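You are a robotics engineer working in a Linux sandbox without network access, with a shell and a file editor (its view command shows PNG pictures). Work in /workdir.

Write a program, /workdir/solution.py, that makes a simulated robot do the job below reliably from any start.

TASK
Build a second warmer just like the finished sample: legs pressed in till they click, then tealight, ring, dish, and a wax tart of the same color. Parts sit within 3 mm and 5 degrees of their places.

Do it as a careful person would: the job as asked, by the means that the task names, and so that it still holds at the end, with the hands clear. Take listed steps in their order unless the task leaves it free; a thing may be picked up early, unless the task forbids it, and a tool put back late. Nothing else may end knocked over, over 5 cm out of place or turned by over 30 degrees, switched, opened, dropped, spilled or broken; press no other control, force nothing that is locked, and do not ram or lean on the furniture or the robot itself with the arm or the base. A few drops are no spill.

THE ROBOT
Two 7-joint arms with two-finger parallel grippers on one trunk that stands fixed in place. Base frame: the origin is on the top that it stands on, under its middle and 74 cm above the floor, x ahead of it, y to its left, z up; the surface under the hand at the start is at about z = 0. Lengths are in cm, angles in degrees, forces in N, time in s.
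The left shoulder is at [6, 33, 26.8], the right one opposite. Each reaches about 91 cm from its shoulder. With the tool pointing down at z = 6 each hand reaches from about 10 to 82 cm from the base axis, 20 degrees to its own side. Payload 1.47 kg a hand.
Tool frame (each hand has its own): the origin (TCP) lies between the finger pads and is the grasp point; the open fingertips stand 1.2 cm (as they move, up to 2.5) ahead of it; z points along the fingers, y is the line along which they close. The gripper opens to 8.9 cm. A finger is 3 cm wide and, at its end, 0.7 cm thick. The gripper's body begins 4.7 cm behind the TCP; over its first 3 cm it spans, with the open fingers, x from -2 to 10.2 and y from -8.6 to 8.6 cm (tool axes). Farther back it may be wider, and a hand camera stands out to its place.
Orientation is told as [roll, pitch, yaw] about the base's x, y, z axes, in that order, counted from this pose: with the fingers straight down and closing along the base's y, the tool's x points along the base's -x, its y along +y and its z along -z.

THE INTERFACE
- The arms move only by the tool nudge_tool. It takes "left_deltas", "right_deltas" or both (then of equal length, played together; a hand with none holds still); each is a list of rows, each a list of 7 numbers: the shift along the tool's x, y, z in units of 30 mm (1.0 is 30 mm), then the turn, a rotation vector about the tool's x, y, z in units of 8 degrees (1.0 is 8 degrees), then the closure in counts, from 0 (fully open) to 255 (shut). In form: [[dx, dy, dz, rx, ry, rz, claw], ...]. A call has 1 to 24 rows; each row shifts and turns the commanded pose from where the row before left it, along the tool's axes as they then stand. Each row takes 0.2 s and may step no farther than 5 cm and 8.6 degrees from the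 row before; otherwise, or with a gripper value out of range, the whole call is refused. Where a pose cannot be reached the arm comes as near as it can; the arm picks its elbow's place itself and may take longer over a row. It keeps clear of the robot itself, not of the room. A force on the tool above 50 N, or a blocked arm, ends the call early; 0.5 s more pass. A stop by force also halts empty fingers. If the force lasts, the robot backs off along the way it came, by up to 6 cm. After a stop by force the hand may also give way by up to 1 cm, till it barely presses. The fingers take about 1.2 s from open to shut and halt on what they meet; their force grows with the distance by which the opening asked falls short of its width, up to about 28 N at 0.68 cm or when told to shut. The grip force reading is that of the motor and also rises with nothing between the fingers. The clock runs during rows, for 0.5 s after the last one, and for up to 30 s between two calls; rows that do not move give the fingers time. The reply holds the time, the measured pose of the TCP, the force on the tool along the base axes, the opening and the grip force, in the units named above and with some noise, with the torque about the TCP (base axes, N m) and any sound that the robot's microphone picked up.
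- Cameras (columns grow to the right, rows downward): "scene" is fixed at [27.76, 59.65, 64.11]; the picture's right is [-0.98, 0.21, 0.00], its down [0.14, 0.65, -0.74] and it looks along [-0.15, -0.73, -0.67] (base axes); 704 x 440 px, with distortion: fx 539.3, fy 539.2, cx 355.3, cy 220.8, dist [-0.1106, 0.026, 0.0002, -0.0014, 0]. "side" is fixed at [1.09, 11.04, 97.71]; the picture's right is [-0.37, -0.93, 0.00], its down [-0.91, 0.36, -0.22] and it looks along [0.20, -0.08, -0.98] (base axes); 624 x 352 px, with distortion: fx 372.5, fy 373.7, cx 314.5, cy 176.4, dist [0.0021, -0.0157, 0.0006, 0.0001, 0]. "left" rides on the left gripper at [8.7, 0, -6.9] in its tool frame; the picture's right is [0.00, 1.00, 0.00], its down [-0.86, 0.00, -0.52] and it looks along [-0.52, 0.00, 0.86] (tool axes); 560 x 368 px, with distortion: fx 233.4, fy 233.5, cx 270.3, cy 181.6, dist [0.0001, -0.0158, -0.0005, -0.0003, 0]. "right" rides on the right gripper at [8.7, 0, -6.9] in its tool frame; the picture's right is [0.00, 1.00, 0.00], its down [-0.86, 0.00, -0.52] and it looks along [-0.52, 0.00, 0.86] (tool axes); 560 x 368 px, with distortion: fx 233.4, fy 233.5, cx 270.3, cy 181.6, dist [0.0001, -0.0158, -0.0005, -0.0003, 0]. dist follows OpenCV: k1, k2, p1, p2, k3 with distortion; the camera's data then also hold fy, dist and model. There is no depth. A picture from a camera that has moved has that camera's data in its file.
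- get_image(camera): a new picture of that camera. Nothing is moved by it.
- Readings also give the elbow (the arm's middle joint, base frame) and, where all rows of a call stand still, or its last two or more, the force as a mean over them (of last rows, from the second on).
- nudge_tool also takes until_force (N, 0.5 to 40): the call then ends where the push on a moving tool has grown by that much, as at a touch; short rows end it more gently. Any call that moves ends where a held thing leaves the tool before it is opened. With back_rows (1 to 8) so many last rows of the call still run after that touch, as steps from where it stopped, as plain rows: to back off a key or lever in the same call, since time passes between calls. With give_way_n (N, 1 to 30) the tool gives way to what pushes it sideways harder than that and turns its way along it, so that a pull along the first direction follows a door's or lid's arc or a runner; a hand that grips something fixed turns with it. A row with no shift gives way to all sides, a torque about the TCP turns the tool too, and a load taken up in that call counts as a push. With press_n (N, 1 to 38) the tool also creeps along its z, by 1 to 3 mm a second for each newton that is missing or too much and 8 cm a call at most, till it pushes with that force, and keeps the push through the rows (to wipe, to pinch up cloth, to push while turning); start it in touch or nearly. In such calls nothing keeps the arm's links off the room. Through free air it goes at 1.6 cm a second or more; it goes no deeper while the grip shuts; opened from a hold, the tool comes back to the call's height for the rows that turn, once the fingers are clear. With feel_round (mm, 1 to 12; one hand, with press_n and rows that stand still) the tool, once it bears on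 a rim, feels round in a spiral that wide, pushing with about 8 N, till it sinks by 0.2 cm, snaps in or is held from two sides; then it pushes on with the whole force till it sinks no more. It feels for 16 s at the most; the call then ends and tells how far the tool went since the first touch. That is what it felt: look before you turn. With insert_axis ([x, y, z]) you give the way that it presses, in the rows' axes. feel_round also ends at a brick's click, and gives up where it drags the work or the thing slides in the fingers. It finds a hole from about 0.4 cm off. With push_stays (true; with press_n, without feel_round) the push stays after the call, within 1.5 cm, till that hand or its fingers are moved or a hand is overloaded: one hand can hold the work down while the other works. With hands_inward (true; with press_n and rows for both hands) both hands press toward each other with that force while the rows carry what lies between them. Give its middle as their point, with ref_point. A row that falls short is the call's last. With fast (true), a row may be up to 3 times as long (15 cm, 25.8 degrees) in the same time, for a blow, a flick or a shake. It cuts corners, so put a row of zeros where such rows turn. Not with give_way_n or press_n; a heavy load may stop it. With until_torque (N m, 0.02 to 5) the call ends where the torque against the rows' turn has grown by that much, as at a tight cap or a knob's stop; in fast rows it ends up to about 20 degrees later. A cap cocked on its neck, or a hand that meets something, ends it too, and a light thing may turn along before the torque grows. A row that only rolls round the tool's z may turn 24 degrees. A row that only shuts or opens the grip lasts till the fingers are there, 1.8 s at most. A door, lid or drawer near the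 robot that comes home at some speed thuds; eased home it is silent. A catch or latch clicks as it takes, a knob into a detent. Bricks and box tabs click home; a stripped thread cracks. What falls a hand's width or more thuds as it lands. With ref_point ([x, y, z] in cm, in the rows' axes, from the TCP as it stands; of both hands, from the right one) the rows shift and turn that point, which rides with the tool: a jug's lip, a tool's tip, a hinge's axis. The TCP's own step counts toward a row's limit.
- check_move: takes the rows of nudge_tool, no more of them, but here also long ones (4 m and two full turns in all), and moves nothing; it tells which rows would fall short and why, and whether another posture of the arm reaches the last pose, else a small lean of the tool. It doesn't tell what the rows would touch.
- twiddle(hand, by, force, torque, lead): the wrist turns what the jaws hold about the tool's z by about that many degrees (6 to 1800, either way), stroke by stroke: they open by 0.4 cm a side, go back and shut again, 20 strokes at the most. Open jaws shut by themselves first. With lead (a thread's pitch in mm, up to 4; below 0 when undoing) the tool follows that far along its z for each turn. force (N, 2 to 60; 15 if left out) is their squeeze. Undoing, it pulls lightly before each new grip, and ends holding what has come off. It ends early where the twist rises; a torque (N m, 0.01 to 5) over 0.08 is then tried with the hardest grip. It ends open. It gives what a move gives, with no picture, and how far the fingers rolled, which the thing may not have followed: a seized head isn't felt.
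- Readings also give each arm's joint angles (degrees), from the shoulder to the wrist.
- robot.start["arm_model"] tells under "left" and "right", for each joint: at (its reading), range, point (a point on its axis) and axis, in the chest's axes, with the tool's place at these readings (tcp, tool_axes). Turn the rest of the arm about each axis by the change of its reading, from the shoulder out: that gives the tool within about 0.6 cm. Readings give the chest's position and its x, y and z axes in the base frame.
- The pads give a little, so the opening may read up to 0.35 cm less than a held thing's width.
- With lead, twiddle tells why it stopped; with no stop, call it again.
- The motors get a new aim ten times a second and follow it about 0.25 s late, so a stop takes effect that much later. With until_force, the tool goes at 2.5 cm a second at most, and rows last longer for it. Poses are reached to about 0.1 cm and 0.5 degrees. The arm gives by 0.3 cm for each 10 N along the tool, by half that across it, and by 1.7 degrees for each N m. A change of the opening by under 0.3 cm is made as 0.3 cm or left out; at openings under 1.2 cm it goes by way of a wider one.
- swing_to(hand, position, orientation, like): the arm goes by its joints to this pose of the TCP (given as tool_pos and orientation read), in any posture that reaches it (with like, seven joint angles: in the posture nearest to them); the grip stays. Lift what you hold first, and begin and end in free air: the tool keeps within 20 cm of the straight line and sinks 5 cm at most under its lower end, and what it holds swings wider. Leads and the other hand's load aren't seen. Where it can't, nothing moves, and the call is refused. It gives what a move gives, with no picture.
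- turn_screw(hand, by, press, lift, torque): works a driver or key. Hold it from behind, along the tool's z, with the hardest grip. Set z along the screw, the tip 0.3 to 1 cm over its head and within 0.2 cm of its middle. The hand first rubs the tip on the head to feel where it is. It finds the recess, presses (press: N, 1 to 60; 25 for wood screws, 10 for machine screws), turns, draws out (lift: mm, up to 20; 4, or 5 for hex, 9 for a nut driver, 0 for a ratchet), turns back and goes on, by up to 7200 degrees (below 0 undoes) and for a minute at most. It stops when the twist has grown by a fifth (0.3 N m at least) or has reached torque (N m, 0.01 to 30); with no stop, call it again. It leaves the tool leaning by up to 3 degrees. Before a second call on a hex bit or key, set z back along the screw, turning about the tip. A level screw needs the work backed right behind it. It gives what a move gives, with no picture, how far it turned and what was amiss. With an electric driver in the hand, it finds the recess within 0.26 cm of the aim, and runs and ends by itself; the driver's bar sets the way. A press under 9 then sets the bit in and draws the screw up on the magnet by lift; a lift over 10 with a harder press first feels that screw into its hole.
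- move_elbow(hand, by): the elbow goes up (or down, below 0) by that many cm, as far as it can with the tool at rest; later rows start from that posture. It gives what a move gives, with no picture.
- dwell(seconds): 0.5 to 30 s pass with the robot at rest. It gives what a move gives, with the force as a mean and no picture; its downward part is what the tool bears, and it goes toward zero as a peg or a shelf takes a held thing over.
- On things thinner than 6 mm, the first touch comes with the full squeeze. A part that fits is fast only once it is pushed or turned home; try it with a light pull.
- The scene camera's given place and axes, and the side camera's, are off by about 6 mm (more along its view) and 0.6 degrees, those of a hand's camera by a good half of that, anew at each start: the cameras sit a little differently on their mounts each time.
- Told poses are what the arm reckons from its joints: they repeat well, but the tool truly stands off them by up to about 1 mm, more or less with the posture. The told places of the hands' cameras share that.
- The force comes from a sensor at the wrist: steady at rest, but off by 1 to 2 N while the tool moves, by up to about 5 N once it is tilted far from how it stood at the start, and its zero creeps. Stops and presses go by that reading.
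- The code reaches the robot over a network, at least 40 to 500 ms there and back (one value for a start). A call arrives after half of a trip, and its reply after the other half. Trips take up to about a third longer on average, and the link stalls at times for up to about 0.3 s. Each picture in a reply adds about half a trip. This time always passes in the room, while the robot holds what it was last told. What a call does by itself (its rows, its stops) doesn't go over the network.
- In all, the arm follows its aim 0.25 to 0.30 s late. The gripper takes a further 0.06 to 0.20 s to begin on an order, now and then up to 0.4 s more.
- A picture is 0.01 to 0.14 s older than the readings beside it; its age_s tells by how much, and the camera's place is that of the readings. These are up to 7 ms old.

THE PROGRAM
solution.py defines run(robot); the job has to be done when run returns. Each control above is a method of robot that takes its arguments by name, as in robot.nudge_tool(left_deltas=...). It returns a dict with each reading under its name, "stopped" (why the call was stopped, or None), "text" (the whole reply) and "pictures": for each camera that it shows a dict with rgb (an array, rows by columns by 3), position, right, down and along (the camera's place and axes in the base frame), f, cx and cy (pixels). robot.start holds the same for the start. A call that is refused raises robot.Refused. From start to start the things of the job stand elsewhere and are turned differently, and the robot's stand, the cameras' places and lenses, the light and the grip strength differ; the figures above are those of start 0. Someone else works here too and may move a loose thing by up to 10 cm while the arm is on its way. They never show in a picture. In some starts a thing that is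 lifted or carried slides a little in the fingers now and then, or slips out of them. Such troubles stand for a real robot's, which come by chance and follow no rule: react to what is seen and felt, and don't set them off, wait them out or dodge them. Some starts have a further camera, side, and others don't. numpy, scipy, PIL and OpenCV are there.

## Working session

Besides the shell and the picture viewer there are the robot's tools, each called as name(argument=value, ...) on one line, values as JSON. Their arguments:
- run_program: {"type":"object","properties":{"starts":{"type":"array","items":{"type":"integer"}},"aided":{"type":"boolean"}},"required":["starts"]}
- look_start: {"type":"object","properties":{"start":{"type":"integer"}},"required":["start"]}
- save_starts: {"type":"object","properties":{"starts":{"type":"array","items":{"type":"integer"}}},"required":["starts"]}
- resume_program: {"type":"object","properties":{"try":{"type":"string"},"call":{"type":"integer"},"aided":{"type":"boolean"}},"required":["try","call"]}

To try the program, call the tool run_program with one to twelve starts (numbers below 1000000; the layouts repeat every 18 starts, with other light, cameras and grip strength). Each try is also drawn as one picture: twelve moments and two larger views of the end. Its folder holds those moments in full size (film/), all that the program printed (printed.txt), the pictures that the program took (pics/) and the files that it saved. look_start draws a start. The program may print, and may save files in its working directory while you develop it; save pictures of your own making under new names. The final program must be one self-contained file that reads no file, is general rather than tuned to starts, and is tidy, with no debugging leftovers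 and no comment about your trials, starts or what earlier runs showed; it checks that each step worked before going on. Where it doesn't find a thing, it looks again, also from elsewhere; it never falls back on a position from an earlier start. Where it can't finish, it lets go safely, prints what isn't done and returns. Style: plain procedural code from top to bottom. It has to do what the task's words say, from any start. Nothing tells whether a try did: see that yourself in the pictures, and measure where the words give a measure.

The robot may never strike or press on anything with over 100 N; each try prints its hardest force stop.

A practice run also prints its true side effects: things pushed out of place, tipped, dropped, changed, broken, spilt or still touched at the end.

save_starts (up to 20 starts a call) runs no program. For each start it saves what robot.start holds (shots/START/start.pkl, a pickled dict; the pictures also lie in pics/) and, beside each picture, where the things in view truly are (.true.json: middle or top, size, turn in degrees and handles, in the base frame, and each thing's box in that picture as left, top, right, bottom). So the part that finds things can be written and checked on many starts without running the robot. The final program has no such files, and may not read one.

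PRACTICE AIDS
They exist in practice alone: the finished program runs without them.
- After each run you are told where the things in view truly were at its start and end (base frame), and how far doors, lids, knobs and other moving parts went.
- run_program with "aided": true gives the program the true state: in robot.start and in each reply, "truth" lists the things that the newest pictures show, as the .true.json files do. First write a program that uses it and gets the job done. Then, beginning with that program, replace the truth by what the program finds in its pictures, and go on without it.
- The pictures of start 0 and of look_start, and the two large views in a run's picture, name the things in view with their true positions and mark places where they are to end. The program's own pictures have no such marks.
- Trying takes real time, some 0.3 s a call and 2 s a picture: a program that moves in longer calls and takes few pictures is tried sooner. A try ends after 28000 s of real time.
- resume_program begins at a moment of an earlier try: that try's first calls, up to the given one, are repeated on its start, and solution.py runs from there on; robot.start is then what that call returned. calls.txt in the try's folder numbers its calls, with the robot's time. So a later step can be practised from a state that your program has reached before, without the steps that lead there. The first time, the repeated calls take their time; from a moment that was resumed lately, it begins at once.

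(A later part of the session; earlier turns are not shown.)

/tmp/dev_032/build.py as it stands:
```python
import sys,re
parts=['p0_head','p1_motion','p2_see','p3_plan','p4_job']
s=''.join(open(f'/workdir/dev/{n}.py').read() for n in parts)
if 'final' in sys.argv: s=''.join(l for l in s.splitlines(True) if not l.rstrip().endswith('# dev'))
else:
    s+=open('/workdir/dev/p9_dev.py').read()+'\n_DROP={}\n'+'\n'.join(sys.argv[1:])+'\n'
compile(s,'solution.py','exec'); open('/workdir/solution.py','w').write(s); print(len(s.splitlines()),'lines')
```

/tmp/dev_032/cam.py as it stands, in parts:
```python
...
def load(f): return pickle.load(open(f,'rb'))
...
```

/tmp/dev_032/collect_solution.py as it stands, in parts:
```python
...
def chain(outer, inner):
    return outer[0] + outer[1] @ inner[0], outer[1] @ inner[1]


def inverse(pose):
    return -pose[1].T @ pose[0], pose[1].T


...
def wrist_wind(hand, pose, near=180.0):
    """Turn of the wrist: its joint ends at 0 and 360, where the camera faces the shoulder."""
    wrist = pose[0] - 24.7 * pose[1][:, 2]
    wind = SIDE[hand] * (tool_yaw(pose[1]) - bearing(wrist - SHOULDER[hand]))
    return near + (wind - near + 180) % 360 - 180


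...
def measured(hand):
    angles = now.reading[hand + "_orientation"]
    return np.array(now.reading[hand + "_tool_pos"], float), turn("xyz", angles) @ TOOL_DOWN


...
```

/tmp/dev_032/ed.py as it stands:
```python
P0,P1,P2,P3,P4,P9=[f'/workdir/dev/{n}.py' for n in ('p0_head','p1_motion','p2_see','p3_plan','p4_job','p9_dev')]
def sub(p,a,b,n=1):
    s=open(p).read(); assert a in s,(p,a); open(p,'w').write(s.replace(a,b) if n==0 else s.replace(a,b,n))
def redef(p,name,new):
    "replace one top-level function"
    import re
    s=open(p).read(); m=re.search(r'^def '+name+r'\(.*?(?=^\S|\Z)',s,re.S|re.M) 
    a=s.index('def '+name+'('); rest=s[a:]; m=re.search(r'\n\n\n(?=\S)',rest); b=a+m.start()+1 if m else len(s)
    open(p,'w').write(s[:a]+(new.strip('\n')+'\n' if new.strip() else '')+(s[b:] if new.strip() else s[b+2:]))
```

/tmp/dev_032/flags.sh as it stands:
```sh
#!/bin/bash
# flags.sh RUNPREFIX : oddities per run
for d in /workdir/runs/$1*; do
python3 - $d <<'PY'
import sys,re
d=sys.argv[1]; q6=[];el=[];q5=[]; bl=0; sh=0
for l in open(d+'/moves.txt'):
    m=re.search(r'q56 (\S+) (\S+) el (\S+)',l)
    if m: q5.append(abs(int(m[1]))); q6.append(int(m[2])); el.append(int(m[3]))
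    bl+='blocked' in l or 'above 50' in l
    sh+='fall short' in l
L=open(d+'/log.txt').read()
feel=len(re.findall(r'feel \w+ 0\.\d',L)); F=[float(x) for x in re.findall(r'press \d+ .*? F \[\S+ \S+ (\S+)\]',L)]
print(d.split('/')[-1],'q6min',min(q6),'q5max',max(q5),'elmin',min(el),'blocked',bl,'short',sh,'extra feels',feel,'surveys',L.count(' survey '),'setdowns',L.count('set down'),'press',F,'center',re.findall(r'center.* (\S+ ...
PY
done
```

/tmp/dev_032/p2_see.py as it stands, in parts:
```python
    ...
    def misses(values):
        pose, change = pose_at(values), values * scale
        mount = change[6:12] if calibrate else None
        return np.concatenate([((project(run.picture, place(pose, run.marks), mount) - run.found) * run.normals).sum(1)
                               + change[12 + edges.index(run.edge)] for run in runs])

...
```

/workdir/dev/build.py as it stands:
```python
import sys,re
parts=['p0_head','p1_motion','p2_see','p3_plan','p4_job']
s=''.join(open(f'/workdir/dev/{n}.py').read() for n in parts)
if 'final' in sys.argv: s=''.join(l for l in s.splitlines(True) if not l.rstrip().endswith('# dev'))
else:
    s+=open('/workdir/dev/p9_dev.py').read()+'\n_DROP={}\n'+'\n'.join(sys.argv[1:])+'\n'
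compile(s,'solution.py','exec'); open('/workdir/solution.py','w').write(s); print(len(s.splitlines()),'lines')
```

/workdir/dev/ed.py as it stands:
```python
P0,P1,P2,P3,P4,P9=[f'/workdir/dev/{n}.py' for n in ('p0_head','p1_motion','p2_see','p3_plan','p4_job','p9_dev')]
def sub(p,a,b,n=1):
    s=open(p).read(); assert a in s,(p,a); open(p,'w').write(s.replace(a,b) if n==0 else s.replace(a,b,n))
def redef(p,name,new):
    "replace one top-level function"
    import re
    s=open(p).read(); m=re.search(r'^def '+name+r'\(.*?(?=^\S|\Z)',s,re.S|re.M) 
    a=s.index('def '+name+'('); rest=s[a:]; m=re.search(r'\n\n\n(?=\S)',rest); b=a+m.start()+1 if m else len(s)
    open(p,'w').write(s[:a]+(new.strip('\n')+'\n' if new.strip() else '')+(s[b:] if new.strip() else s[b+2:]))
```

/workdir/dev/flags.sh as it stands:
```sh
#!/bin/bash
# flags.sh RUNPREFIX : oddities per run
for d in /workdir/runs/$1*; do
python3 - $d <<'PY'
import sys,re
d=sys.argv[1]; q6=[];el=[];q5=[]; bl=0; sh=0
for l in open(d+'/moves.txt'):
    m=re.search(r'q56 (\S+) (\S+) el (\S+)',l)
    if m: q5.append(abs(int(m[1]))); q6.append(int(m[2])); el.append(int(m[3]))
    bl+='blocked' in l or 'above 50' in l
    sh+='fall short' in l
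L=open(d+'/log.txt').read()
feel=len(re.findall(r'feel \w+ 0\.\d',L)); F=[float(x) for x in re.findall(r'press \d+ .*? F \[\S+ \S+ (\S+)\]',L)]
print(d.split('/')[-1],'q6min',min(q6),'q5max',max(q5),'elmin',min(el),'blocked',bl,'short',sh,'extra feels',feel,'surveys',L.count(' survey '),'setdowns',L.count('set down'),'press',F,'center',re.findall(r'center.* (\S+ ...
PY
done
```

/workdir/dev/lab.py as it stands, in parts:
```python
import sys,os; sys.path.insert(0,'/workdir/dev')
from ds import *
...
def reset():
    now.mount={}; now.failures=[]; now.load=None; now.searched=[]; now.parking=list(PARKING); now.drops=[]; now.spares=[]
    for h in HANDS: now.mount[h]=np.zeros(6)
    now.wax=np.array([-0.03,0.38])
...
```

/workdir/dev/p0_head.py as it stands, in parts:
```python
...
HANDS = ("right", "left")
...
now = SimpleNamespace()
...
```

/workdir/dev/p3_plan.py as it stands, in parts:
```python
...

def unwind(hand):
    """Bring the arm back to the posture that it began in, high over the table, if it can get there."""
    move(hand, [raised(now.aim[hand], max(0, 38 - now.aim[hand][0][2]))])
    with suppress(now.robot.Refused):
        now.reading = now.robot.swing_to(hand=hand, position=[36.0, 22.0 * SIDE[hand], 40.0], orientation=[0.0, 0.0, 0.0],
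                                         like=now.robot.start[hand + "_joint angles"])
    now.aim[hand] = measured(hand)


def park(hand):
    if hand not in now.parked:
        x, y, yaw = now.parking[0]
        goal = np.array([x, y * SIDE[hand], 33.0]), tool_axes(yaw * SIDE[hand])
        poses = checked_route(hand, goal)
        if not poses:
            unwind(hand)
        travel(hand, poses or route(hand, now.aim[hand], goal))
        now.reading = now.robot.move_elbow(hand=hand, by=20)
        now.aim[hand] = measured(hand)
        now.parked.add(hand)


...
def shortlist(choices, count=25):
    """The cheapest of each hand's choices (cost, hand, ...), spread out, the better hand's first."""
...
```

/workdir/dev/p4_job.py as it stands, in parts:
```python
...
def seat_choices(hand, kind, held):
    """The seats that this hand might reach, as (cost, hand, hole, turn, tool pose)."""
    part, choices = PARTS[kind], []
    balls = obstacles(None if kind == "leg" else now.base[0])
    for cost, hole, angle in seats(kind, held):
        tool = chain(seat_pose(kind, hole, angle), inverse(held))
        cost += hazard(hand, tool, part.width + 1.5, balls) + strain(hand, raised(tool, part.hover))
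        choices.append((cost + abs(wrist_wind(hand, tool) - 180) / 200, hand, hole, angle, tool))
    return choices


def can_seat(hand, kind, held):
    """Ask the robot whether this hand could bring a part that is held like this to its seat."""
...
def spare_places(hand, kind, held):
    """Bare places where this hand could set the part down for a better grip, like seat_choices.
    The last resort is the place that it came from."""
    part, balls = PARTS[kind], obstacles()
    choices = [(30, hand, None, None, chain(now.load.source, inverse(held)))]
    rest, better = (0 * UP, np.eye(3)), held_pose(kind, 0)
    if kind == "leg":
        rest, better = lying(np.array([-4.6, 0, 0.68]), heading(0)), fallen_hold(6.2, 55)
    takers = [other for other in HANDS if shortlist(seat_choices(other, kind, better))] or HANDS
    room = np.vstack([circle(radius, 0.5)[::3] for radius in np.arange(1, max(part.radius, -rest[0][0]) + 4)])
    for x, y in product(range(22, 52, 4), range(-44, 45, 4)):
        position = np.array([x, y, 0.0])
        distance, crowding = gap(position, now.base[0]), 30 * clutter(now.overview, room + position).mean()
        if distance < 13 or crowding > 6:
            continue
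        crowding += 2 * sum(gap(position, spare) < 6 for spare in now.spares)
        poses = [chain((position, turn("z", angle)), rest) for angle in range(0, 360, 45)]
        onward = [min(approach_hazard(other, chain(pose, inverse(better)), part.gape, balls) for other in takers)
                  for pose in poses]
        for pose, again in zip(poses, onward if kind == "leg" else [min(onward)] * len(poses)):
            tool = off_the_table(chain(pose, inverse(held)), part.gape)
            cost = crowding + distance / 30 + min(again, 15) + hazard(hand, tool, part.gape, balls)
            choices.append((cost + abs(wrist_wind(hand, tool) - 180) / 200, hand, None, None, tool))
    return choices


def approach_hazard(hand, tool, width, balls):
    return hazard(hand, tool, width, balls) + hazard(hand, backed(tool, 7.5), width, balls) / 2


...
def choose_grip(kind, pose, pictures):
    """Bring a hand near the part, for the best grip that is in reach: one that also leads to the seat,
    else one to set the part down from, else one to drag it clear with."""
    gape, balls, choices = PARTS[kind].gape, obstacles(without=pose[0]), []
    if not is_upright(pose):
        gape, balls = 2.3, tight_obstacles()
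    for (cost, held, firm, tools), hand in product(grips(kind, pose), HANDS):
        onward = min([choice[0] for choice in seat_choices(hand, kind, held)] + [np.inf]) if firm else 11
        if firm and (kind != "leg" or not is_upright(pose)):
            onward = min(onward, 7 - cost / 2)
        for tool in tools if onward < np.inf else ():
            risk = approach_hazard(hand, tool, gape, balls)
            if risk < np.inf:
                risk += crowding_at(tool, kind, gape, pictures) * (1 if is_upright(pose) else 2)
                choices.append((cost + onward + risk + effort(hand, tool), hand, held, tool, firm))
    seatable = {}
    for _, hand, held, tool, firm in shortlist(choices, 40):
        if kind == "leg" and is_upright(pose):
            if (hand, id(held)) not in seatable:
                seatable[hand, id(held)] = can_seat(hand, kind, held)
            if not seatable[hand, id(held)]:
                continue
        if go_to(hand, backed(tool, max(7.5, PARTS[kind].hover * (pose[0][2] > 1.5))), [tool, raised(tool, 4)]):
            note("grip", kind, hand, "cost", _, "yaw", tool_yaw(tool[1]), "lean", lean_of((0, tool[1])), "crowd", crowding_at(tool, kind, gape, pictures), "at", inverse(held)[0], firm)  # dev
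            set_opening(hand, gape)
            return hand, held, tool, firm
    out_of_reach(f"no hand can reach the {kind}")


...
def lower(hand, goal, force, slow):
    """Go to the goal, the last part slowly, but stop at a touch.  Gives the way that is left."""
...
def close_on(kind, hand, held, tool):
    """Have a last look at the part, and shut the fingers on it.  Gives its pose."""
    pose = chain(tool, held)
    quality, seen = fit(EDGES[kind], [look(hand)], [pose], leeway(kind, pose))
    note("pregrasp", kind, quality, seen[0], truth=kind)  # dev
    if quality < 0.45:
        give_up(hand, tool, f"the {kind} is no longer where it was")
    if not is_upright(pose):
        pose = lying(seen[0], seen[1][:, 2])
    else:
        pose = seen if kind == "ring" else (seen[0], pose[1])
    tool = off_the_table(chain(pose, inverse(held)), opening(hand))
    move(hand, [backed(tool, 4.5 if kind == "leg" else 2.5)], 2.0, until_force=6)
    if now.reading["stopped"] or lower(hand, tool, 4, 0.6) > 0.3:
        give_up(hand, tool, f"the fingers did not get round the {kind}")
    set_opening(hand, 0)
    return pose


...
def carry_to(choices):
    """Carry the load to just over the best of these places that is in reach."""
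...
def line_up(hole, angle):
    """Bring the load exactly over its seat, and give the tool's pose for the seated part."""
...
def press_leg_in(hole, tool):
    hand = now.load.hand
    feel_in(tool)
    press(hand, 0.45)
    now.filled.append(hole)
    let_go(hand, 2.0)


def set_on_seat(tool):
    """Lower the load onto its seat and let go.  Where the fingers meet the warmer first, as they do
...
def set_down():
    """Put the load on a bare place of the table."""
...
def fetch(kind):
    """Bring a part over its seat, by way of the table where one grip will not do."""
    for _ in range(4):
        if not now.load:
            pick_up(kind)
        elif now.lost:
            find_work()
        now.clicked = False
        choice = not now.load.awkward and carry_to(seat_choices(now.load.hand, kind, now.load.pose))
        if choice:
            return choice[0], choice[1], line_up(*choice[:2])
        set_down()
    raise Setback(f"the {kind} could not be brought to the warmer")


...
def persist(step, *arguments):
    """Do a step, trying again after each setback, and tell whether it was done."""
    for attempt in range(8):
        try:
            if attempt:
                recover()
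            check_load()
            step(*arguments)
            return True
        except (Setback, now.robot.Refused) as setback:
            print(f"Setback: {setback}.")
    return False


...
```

```bash
cd /workdir; dev/flags.sh 035; awk '/recognize ring/{p=1} /recognize dish/{p=0} p' runs/035_start120/log.txt | cut -c1-140; echo; awk '/recognize tealight/{p=1} /recognize dish/{p=0} p' runs/035_start123/log.txt | cut -c1-140; grep -B3 "no view" runs/035_start123/log.txt | cut -c1-140
```

```text
035_start117 q6min 32 q5max 84 elmin 31 blocked 0 short 3 extra feels 0 surveys 1 setdowns 0 press [11.6, 15.1, 19.0] center ['0.10']
035_start120 q6min 23 q5max 79 elmin 24 blocked 0 short 1 extra feels 0 surveys 2 setdowns 0 press [20.6, 19.0, 14.1] center ['0.07']
035_start123 q6min 24 q5max 90 elmin 17 blocked 0 short 147 extra feels 0 surveys 1 setdowns 6 press [17.1, 18.7, 17.7] center ['0.08']
035_start124 q6min 26 q5max 64 elmin 32 blocked 0 short 0 extra feels 1 surveys 1 setdowns 0 press [19.4, 13.4, 22.1] center ['0.05']
350 #30 recognize ring 0.82 [22.58 -30.31 0.60] 
368 #30 grip ring left cost 7.71 yaw -186.96 lean 8.98 crowd 4.64 at [1.62 2.81 2.65] True 
370 #31 pregrasp ring 0.80 [22.76 -30.11 0.61] 
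384 #32 load ring 0.84 [0.04 0.02 0.05] in tool [0.04 3.11 2.98] [17.14 -15.18 19.24] 
384 #32 work 0.87 [17.10 -15.07 -0.00] 102.61 
387 #32 PRINT Setback: the ring slipped out of the fingers. 
393 #33 work 0.43 [17.04 -15.06 -0.02] 102.74 
393 #33 seated ring 0.13 [0.09 -0.42 0.00] 3.31 [17.13 -15.49 9.58] 
399 #34 work 0.38 [17.08 -15.07 -0.06] 103.12 
399 #34 seated ring 0.12 [-0.09 -0.10 -0.03] 2.94 [16.95 -15.16 9.55] 
404 #35 work 0.93 [17.01 -15.08 0.06] 102.69 
410 #36 work 0.45 [17.01 -15.11 0.01] 102.59 
410 #36 seated ring 0.14 [0.40 -0.13 -0.05] 2.46 [17.41 -15.23 9.56] 
410 #36 PRINT Setback: the ring did not sit right. 
417 #37 recognize ring 0.15 [19.87 -9.34 0.54] 
422 #38 recognize ring 0.14 [19.98 -10.68 0.93] 
422 #38 recognize ring 0.21 [13.11 -9.29 0.73] 
427 #39 work 0.92 [17.03 -15.09 0.04] 102.68 
499 #47 survey [45.10 -16.90 0.00] [-0.03 0.38] standing 0 base 0.52 [ 18. -15.] ring 0.94 [ 30. -43.] dish 0.93 [ 15. -49.] tealight 0.28 [
513 #48 recognize ring 0.97 [29.73 -43.26 -0.00] 
531 #48 grip ring right cost 3.77 yaw -210.23 lean 1.92 crowd 0.50 at [1.62 2.81 2.65] True 
532 #49 pregrasp ring 0.98 [29.65 -43.38 -0.02] 
546 #50 load ring 0.77 [-0.06 0.01 -0.01] in tool [-0.02 3.31 2.68] [16.89 -15.09 19.08] 
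546 #50 work 0.92 [16.95 -15.20 -0.01] 102.01 
555 #50 feel ring 0 0 left 0.03 True off [-0.01 -0.00] 
566 #51 work 0.63 [16.98 -15.24 -0.12] 102.24 
566 #51 seated ring 0.85 [0.01 -0.01 0.03] 0.55 [16.99 -15.25 9.51] 

333 #29 recognize tealight 0.90 [11.80 13.36 0.00] 
337 #29 grip tealight left cost 2.50 yaw -255.00 lean 0.00 crowd 0.06 at [0.40 -0.00 3.42] True 
338 #30 pregrasp tealight 0.84 [11.78 13.42 0.00] 
346 #30 PRINT Setback: the fingers did not close on the tealight. 
353 #31 recognize tealight 0.34 [7.37 26.30 0.00] 
353 #31 recognize tealight 0.76 [7.12 19.55 0.00] 
372 #31 grip tealight right cost 12.21 yaw -225.00 lean 30.00 crowd 0.39 at [0.64 -0.00 3.09] True 
373 #32 pregrasp tealight 0.90 [7.08 19.40 0.00] 
388 #33 load tealight 0.58 [0.00 -0.01 0.06] in tool [0.97 -0.06 2.97] [30.01 -7.92 11.60] 
396 #33 set down tealight left 0.26 [30.00 -8.00 0.00] 
404 #34 recognize tealight 0.88 [29.97 -8.19 0.00] 
408 #34 grip tealight right cost 2.92 yaw -120.00 lean 0.00 crowd 0.00 at [0.40 -0.00 3.42] True 
409 #35 pregrasp tealight 0.73 [29.92 -8.17 0.00] 
423 #36 load tealight 0.77 [0.04 -0.06 0.01] in tool [-0.41 0.08 3.45] [30.08 -0.09 11.50] 
432 #36 set down tealight left 0.19 [30.00 0.00 0.00] 
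439 #37 recognize tealight 0.85 [30.02 -0.01 0.00] 
443 #37 grip tealight right cost 2.79 yaw -135.00 lean 0.00 crowd 0.00 at [0.40 -0.00 3.42] True 
444 #38 pregrasp tealight 0.73 [30.03 -0.01 0.00] 
457 #39 load tealight 0.74 [0.02 -0.04 0.06] in tool [-0.38 0.06 3.34] [38.05 -4.04 11.53] 
466 #39 set down tealight left 0.25 [38.00 -4.00 0.00] 
473 #40 recognize tealight 0.83 [37.99 -4.01 0.00] 
477 #40 grip tealight right cost 2.80 yaw -135.00 lean 0.00 crowd 0.00 at [0.40 -0.00 3.42] True 
478 #41 pregrasp tealight 0.71 [38.02 -4.03 0.00] 
493 #42 load tealight 0.61 [0.04 -0.04 0.00] in tool [-0.40 0.04 3.39] [30.06 7.97 11.50] 
502 #42 set down tealight left 0.21 [30.00 8.00 0.00] 
505 #42 PRINT Setback: the tealight could not be brought to the warmer. 
512 #43 recognize tealight 0.85 [29.98 7.98 0.00] 
516 #43 grip tealight right cost 2.76 yaw -120.00 lean 0.00 crowd 0.00 at [0.40 -0.00 3.42] True 
517 #44 pregrasp tealight 0.78 [30.01 7.99 0.00] 
531 #45 load tealight 0.80 [0.04 -0.03 0.05] in tool [-0.47 0.04 3.39] [22.03 11.97 11.52] 
539 #45 set down tealight left 0.27 [22.00 12.00 0.00] 
546 #46 recognize tealight 0.83 [22.12 12.03 0.00] 
562 #46 grip tealight left cost 3.10 yaw -225.00 lean 0.00 crowd 0.14 at [0.40 -0.00 3.42] True 
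563 #47 pregrasp tealight 0.85 [22.19 12.18 0.00] 
576 #48 load tealight 0.53 [0.04 0.08 -0.08] in tool [-0.35 -0.03 3.56] [20.05 -20.34 13.03] 
576 #48 work 0.94 [20.01 -20.42 0.02] 97.34 
586 #48 feel tealight 0 0 left 0.03 True off [-0.01 -0.04] 
594 #49 work 0.89 [20.03 -20.43 0.01] 97.31 
594 #49 seated tealight 0.85 [0.03 -0.00 -0.00] 2.92 [20.07 -20.43 1.66] 
599 #50 recognize ring 0.80 [28.60 -36.03 0.69] 
616 #50 grip ring right cost 9.29 yaw 72.49 lean 8.73 crowd 3.28 at [2.81 1.63 2.65] True 
617 #51 pregrasp ring 0.78 [28.50 -36.19 0.71] 
621 #51 PRINT Setback: the fingers did not get round the ring. 
633 #52 recognize ring 0.87 [28.47 -36.16 0.71] 
641 #52 grip ring right cost 10.06 yaw -107.43 lean 8.84 crowd 3.60 at [-0.00 -3.25 2.65] True 
642 #53 pregrasp ring 0.81 [28.47 -36.18 0.67] 
646 #53 PRINT Setback: the fingers did not get round the ring. 
654 #54 recognize ring 0.89 [28.49 -36.17 0.71] 
664 #54 grip ring right cost 11.99 yaw -227.26 lean 0.00 crowd 0.00 at [-3.12 -1.83 2.47] True 
665 #55 pregrasp ring 0.85 [28.50 -36.17 0.68] 
684 #56 load ring 0.92 [0.08 -0.06 0.13] in tool [-0.03 3.30 2.89] [37.96 4.03 10.04] 
692 #56 set down ring left 0.04 [38.00 4.00 0.51] 
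699 #57 recognize ring 0.97 [37.99 3.97 0.01] 
704 #57 grip ring right cost 1.28 yaw -135.11 lean 0.60 crowd 0.16 at [1.62 2.81 2.65] True 
705 #58 pregrasp ring 0.96 [37.98 4.05 0.01] 
718 #59 load ring 0.83 [0.03 -0.18 -0.03] in tool [0.09 3.27 2.69] [20.17 -20.61 19.10] 
718 #59 work 0.86 [19.95 -20.58 0.01] 97.28 
726 #59 feel ring 0 0 left 0.04 True off [0.03 -0.04] 
735 #60 work 0.65 [19.93 -20.57 -0.13] 97.45 
735 #60 seated ring 0.83 [-0.00 -0.01 0.04] 0.94 [19.93 -20.58 9.51] 
66 #7 survey [40.00 -21.40 0.00] [0.03 0.33] standing 3 base 0.95 [ 21. -21.] ring 0.95 [ 29. -36.] dish 0.93 [ 21. -59.] tealight 0.93 [12.
78 #8 work 0.00 [20.25 -20.33 -0.06] 119.84 
78 #8 find work 0.95 [20.18 -20.27 -0.19] 97.75 
115 #11 PRINT Setback: no view of the place could be reached. 
```

View /workdir/runs/035_start120/film.png

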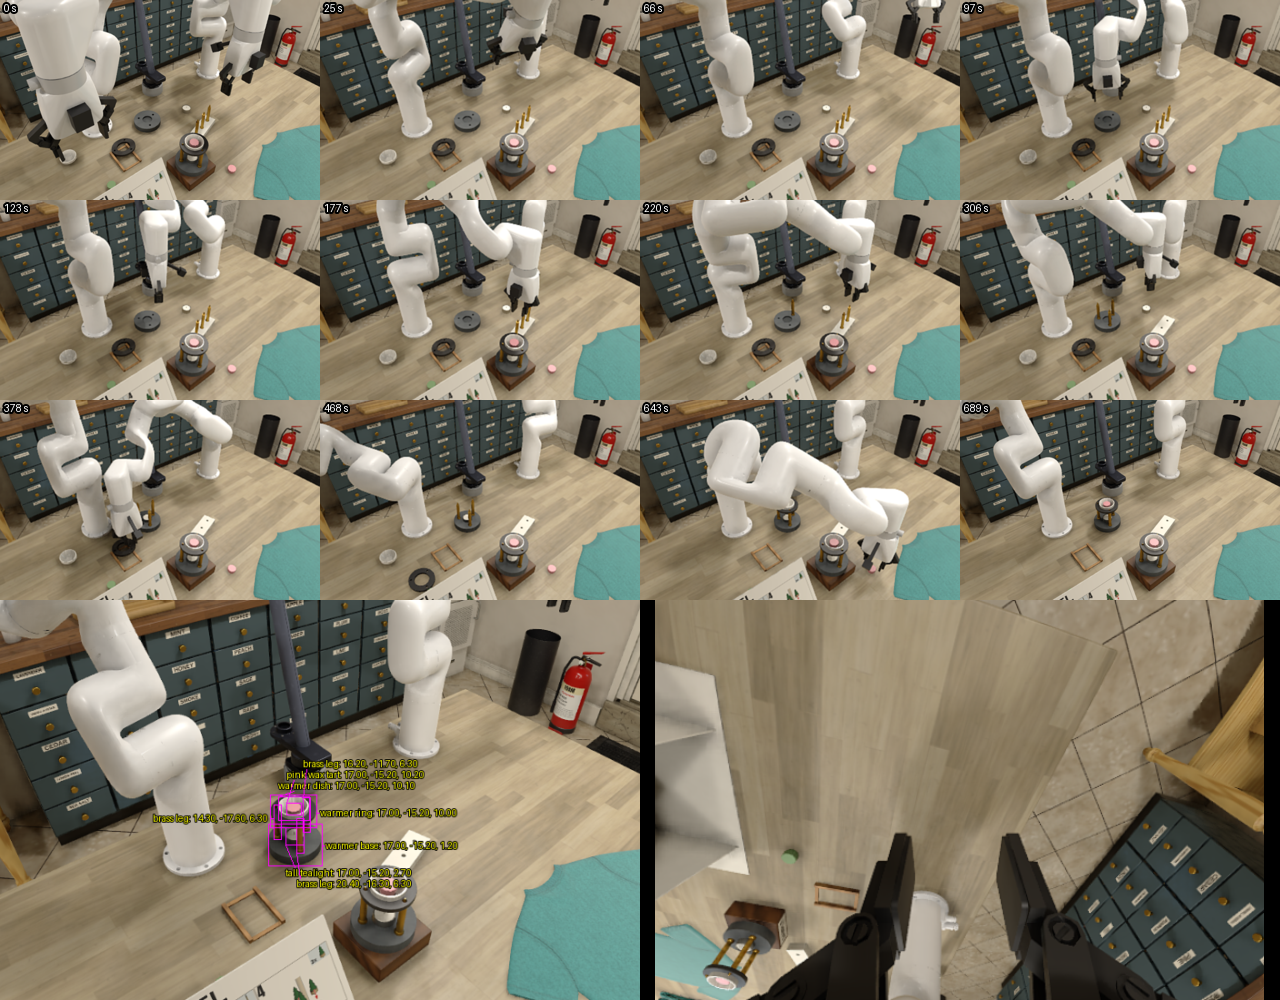

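```bash
cd /workdir; awk '$1>369 && $1<388' runs/035_start120/moves.txt | cut -c1-200; echo; awk '$1>108 && $1<117' runs/035_start123/moves.txt | cut -c1-230 | (head -5; echo ...; tail -3); awk '$1>411 && $1<419' runs/035_start123/moves.txt | cut -c1-250 | head -9; awk '$1>617 && $1<622' runs/035_start123/moves.txt | cut -c1-200
```

```text
369.8 left 1 {} [21.43, -27.41, 10.87] [-2.3, 8.2, 172.8] F [0.3, 0.2, 0.4] w 3.97 q56 37 64 el 43  
373.0 left 3 {'until_force': 6} [22.33, -27.05, 5.89] [-2.4, 8.2, 173.4] F [0.4, 0.4, 0.3] w 3.97 q56 39 59 el 41  
374.6 left 4 {'until_force': 5} [22.58, -26.99, 3.97] [-2.4, 8.2, 173.4] F [0.6, -0.5, 0.0] w 3.97 q56 40 57 el 40  
376.9 left 7 {'until_force': 4} [22.62, -26.99, 3.63] [-2.4, 8.2, 173.4] F [1.0, -0.2, 1.1] w 3.97 q56 41 57 el 40  stopped in row 7 (left hand): the force on the tool changed by as much as was asked;
378.5 left 1 {} [22.64, -27.04, 3.73] [-2.3, 8.1, 173.4] F [0.0, -1.2, 2.5] w 2.43 q56 41 57 el 40  
379.9 left 3 {} [22.65, -26.99, 6.61] [-2.5, 8.2, 173.4] F [0.3, 0.2, -0.8] w 2.43 q56 39 60 el 41  
379.9 check left route [ 19.3 -13.1  22.1] -227.9 [16, 22, 22] every row is in reach
382.8 left 9 {} [19.44, -13.03, 22.16] [0.5, -0.3, 131.8] F [0.6, 0.3, -0.8] w 2.43 q56 9 63 el 56  
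383.8 left 1 {'until_force': 7} [19.46, -13.07, 22.19] [0.5, -0.2, 131.9] F [0.6, 0.5, -1.0] w 2.43 q56 9 63 el 56  
385.3 left 1 {} [19.52, -12.99, 22.05] [0.4, 0.2, 131.9] F [0.2, 0.2, -0.9] w 2.43 q56 8 62 el 56  
386.8 left 3 {} [19.51, -12.95, 16.08] [0.3, 0.0, 131.8] F [0.3, 0.2, 0.0] w 0.0 q56 18 55 el 55  stopped in row 3 (left hand): the held thing left the tool; the commanded pose is now the measured one

110.2 left 24 {} [34.87, 1.32, 23.08] [0.1, 0.1, -179.9] F [-0.1, -0.4, 0.3] w 8.87 q56 45 81 el 48  
112.4 left 7 {} [20.34, -20.06, 14.3] [0.2, 0.0, 150.4] F [0.3, -0.1, 0.1] w 8.87 q56 48 70 el 46  
114.8 left 1 {'until_force': 7} [20.36, -20.28, 9.85] [-0.3, 0.1, 150.0] F [0.1, 0.1, 0.2] w 8.87 q56 48 64 el 45  
114.8 check left route [ 22.  -17.1  15.9] -120.0 [14, 14, 16, 16] left hand would fall short: row 1 (row 1: the arm would meet the other arm; short by 3.3 cm and 0.0 degrees; another posture of the arm reaches the last pose)
114.8 check left detour [ 22.  -17.1  15.9] -120.0 [14, 17, 23, 30, 30, 30, 30, 21, 16, 16] left hand would fall short: row 1 (row 1: the arm would meet the other arm; short by 3.3 cm and 0.0 degrees; another posture of the arm re
...
114.8 check left route [ 16.8 -14.5  39.4] -60.0 [19, 19, 25, 32, 39, 39] left hand would fall short: row 1, 2, 3, 4, 5, 6 (row 1: the arm would meet the other arm; short by 7.9 cm and 0.0 degrees; another posture of the arm reach
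114.8 check left detour [ 16.8 -14.5  39.4] -60.0 [14, 17, 23, 30, 31, 31, 31, 33, 36, 39, 39] left hand would fall short: row 1 (row 1: the arm would meet the other arm; short by 3.3 cm and 0.0 degrees; another posture of the arm
114.8 check left sidestep [ 16.8 -14.5  39.4] -60.0 [14, 14, 19, 20, 27, 33, 39, 39] left hand would fall short: row 1 (row 1: the arm would meet the other arm; short by 2.9 cm and 0.0 degrees; another posture of the arm reaches t
411.7 right 3 {'until_force': 6} [30.14, -7.83, 5.98] [-0.1, 0.1, -119.9] F [0.1, -0.2, 0.3] w 5.4 q56 -11 30 el 56  
413.1 right 4 {'until_force': 5} [30.09, -7.83, 4.01] [-0.1, 0.1, -120.0] F [0.2, 0.0, 0.1] w 5.4 q56 1 26 el 56  
414.8 right 6 {'until_force': 4} [30.14, -7.8, 3.51] [-0.1, 0.1, -120.0] F [-0.3, 0.0, -0.1] w 5.4 q56 5 25 el 56  
416.2 right 1 {} [30.12, -7.83, 3.46] [-0.2, -0.1, -120.0] F [-0.1, 0.4, 0.2] w 3.72 q56 6 25 el 56  
417.4 right 3 {} [30.14, -7.77, 6.43] [-0.2, -0.1, -120.0] F [0.2, 0.0, -0.6] w 3.72 q56 -13 32 el 56  
417.4 check right route [ 19.9 -20.1  16.6] -82.2 [16, 16, 17, 17] right hand would fall short: row 5 (row 5: the arm would meet the robot's body; short by 3.8 cm and 0.0 degrees; another posture of the arm reaches the last pose)
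417.4 check right detour [ 19.9 -20.1  16.6] -82.2 [21, 30, 30, 23, 21, 17] right hand would fall short: row 7 (row 7: the arm would meet the robot's body; short by 4.0 cm and 0.0 degrees; another posture of the arm reaches the last pose)
417.4 check right route [ 20.3 -20.6  16.6] -202.2 [16, 16, 17, 17] right hand would fall short: row 5 (row 5: the arm would meet the robot's body; short by 4.7 cm and 0.0 degrees; another posture of the arm reaches the last pose)
417.4 check right detour [ 20.3 -20.6  16.6] -202.2 [21, 30, 30, 30, 23, 21, 17] right hand would fall short: row 8 (row 8: the arm would meet the robot's body; short by 4.4 cm and 0.0 degrees; another posture of the arm reaches the last pose)
620.2 right 3 {'until_force': 6} [30.96, -37.78, 6.76] [-4.3, -7.8, 73.0] F [0.4, 0.0, -0.1] w 4.01 q56 -85 98 el 20  
621.0 right 5 {'until_force': 5} [30.96, -37.77, 6.78] [-4.3, -7.9, 73.0] F [0.2, 0.1, -0.2] w 4.01 q56 -85 98 el 20  
```

```bash
cd /workdir; awk '$1>545 && $1<667' runs/035_start123/moves.txt | grep -E "^[0-9.]+ (check )?right" | sed 's/F \[[^]]*\]//' | cut -c1-170 | head -40; grep -h -o "el [0-9]*" runs/03[05]*/moves.txt | sort | uniq -c | sort -k3 -n | head -14 | tr '\n' ' '
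```

```text
546.3 right 1 {'until_force': 7} [22.67, 14.57, 12.91] [0.0, -0.1, -104.7]  w 5.0 q56 22 52 el 53  
546.3 check right route [ 20. -62.  33.] -230.0 [15, 17, 21, 25, 29, 33, 33] every row is in reach
552.8 right 21 {} [20.11, -61.88, 33.12] [0.2, 0.1, 130.1]  w 5.0 q56 -51 120 el 37  
554.4 right 1 {'until_force': 7} [19.89, -62.1, 33.02] [0.2, 0.1, 130.1]  w 5.0 q56 -51 120 el 36  
609.4 check right route [ 28.2 -40.2  10.5] -166.9 [33, 22, 22, 10] right hand would fall short: row 5, 6 (row 5: the arm would meet the robot's body; short by 7.5 cm and
609.4 check right detour [ 28.2 -40.2  10.5] -166.9 [33, 32, 31, 31, 30, 30, 23, 20, 19, 10] right hand would fall short: row 10, 11, 12 (row 10: the arm would meet the r
609.4 check right route [ 28.2 -40.2  10.5] 13.1 [33, 22, 16, 10] right hand would fall short: row 5, 6 (row 5: the arm would meet the robot's body; short by 7.5 cm and 0
609.4 check right detour [ 28.2 -40.2  10.5] 13.1 [33, 32, 31, 31, 30, 30, 30, 30, 23, 20, 19, 10] right hand would fall short: row 13, 14 (row 13: the arm would meet the
609.4 check right route [ 30.6 -38.1  11. ] -107.5 [33, 22, 16, 11] right hand would fall short: row 5 (row 5: the arm would meet the robot's body; short by 2.5 cm and 0.
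609.4 check right detour [ 30.6 -38.1  11. ] -107.5 [33, 32, 31, 31, 30, 30, 20, 20, 11] right hand would fall short: row 10 (row 10: the arm would meet the robot's body;
609.4 check right route [ 30.6 -36.4  11.2] -257.5 [33, 22, 16, 11] right hand would fall short: row 5 (row 5: the arm would meet the robot's body; short by 1.8 cm and 0.
609.4 check right detour [ 30.6 -36.4  11.2] -257.5 [33, 32, 31, 31, 30, 30, 30, 20, 20, 11] right hand would fall short: row 11 (row 11: the arm would meet the robot's b
609.4 check right route [ 30.6 -38.1  11. ] 72.5 [33, 22, 16, 11] every row is in reach
613.0 right 9 {} [30.51, -38.01, 15.76] [-4.2, -7.7, 72.9]  w 5.0 q56 -34 64 el 45  
615.5 right 2 {'until_force': 7} [30.61, -38.11, 10.97] [-4.3, -7.9, 73.0]  w 5.0 q56 -41 52 el 47  
616.7 right 1 {} [30.61, -38.11, 10.96] [-4.3, -7.9, 73.0]  w 4.01 q56 -41 52 el 47  
620.2 right 3 {'until_force': 6} [30.96, -37.78, 6.76] [-4.3, -7.8, 73.0]  w 4.01 q56 -85 98 el 20  
621.0 right 5 {'until_force': 5} [30.96, -37.77, 6.78] [-4.3, -7.9, 73.0]  w 4.01 q56 -85 98 el 20  
622.2 right 1 {} [30.96, -37.78, 6.78] [-4.3, -7.9, 73.0]  w 4.81 q56 -85 98 el 20  
623.6 right 4 {} [30.91, -37.86, 11.71] [-4.4, -7.9, 73.0]  w 4.81 q56 -70 95 el 24  
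623.6 check right route [ 31.2 -36.1  12.3] -180.0 [23, 23, 23, 12] every row is in reach
628.0 right 17 {} [31.23, -36.14, 23.45] [0.0, 0.2, -179.7]  w 4.81 q56 -55 124 el 25  
633.0 right 3 {'until_force': 7} [31.22, -36.09, 12.31] [0.0, 0.1, -179.9]  w 4.81 q56 -70 107 el 24  
633.0 check right route [ 28.1 -40.5  10.5] -166.8 [16, 16, 10] right hand would fall short: row 4, 5 (row 4: the arm would meet the robot's body; short by 6.6 cm and 0.0
633.0 check right detour [ 28.1 -40.5  10.5] -166.8 [20, 21, 30, 30, 23, 20, 19, 10] right hand would fall short: row 9, 10 (row 9: the arm would meet the robot's body; s
633.0 check right route [ 28.1 -40.5  10.5] 13.2 [23, 23, 23, 16, 10] right hand would fall short: row 6, 7 (row 6: the arm would meet the robot's body; short by 7.4 cm a
633.0 check right detour [ 28.1 -40.5  10.5] 13.2 [20, 21, 30, 30, 30, 30, 23, 20, 19, 10] right hand would fall short: row 10, 11, 12 (row 10: the arm would meet the rob
633.0 check right route [ 30.6 -36.6  11.1] -77.5 [16, 16, 16, 11] right hand would fall short: row 5 (row 5: the arm would meet the robot's body; short by 4.5 cm and 0.0
633.0 check right detour [ 30.6 -36.6  11.1] -77.5 [20, 21, 30, 30, 30, 20, 20, 11] right hand would fall short: row 9 (row 9: the arm would meet the robot's body; short 
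633.0 check right route [ 26.7 -34.2  11. ] -166.8 [16, 16, 11] right hand would fall short: row 3, 4, 5 (row 3: the arm would meet the robot's body; short by 3.1 cm and 
633.0 check right detour [ 26.7 -34.2  11. ] -166.8 [20, 21, 30, 30, 20, 20, 11] right hand would fall short: row 7, 8, 9 (row 7: the arm would meet the robot's body; sho
633.0 check right route [ 29.8 -35.1  11.2] -227.2 [23, 23, 11] right hand would fall short: row 4, 5 (row 4: the arm would meet the robot's body; short by 7.4 cm and 0.0
633.0 check right detour [ 29.8 -35.1  11.2] -227.2 [20, 21, 30, 30, 21, 20, 11] right hand would fall short: row 8, 9 (row 8: the arm would meet the robot's body; short 
633.0 check right route [ 26.7 -34.2  11. ] 13.2 [23, 23, 16, 16, 11] right hand would fall short: row 5, 6, 7 (row 5: the arm would meet the robot's body; short by 1.2 c
633.0 check right detour [ 26.7 -34.2  11. ] 13.2 [20, 21, 30, 30, 30, 30, 20, 20, 11] right hand would fall short: row 9, 10, 11 (row 9: the arm would meet the robot's b
633.0 check right route [ 29.8 -35.1  11.2] -47.2 [16, 16, 16, 11] right hand would fall short: row 5, 6 (row 5: the arm would meet the robot's body; short by 6.6 cm and 
633.0 check right detour [ 29.8 -35.1  11.2] -47.2 [20, 21, 30, 30, 30, 21, 20, 11] right hand would fall short: row 9, 10 (row 9: the arm would meet the robot's body; sh
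633.0 check right route [ 30.6 -36.6  11.1] -257.5 [23, 23, 23, 11] right hand would fall short: row 5, 6 (row 5: the arm would meet the robot's body; short by 5.6 cm and
633.0 check right detour [ 30.6 -36.6  11.1] -257.5 [20, 21, 30, 30, 30, 20, 20, 11] right hand would fall short: row 9 (row 9: the arm would meet the robot's body; short
633.0 check right route [ 30.5 -38.3  11. ] -107.4 [16, 16, 16, 11] every row is in reach
      2 el 17       1 el 18       3 el 20      10 el 24       4 el 25       1 el 26       1 el 27       1 el 29       1 el 30       3 el 31       5 el 32       3 el 33       2 el 34       1 el 36 
```

```bash
cd /workdir; cat > /tmp/e.py <<'E'
import sys; sys.path.insert(0,'/workdir/dev')
from ed import *
sub(P4,"""        choices.append((cost + abs(wrist_wind(hand, tool) - 180) / 200, hand, hole, angle, tool))
    return choices


def can_seat""","""        choices.append((cost + 6 * now.misses.count(hand) + abs(wrist_wind(hand, tool) - 180) / 200, hand, hole, angle, tool))
    return choices


def seat_cost(hand, kind, held):
    return min((choice[0] for choice in seat_choices(hand, kind, held)), default=np.inf)


def can_seat""")
sub(P4,"onward = min([choice[0] for choice in seat_choices(hand, kind, held)] + [np.inf]) if firm else 11","onward = seat_cost(hand, kind, held) if firm else 11")
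sub(P4,"choices = [(30, hand, None","choices = [(40, hand, None")
sub(P4,"takers = [other for other in HANDS if shortlist(seat_choices(other, kind, better))] or HANDS","takers = {other: min(seat_cost(other, kind, better), 20) for other in HANDS}")
sub(P4,"""        onward = [min(approach_hazard(other, chain(pose, inverse(better)), part.gape, balls) for other in takers)
                  for pose in poses]""","""        onward = [min(takers[other] + approach_hazard(other, chain(pose, inverse(better)), part.gape, balls) for other in HANDS)
                  for pose in poses]""")
sub(P4,"min(again, 15)","min(again, 25)")
sub(P4,"""        choice = not now.load.awkward and carry_to(seat_choices(now.load.hand, kind, now.load.pose))
        if choice:
            return choice[0], choice[1], line_up(*choice[:2])
        set_down()
""","""        hand = now.load.hand
        if not now.load.awkward and seat_cost(hand, kind, now.load.pose) < np.inf:
            choice = carry_to(seat_choices(hand, kind, now.load.pose))
            if choice:
                return choice[0], choice[1], line_up(*choice[:2])
            now.misses.append(hand)
        set_down()
""")
sub(P4,'''tell whether it was done."""
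    for attempt''','''tell whether it was done."""
    now.misses = []
    for attempt''')
sub(P4,"""    if now.reading["stopped"] or lower(hand, tool, 4, 0.6) > 0.3:
        give_up""","""    short = np.inf if now.reading["stopped"] else lower(hand, tool, 4, 0.6)
    if short > (0.13 if kind == "ring" and now.reading["stopped"] else 0.3):
        give_up""")
sub(P4,"""            unwind(hand)


def persist""","""            unwind(hand)
        elif now.reading[hand + "_elbow"][2] < 32:
            raise_elbow(hand)


def persist""")
sub(P3,"""        now.reading = now.robot.move_elbow(hand=hand, by=20)
        now.aim[hand] = measured(hand)
        now.parked.add(hand)""","""        raise_elbow(hand)
        now.parked.add(hand)""")
sub(P3,"def unwind(hand):",'''def raise_elbow(hand):
    now.reading = now.robot.move_elbow(hand=hand, by=20)
    now.aim[hand] = measured(hand)


def unwind(hand):''')
E
python3 /tmp/e.py; sed -i 's/now.searched=\[\];/now.searched=[]; now.misses=[];/' dev/lab.py; python3 dev/build.py; grep -h "lower\|until_force': 4" runs/035_start1{17,24}/moves.txt | grep -c stopped; grep -h -B1 -A0 "move_elbow" runs/035_start123/calls.txt | head -4
```

```text
1758 lines
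0
6 11.5 s nudge_tool
7 12.3 s move_elbow
--
28 43.5 s nudge_tool
```

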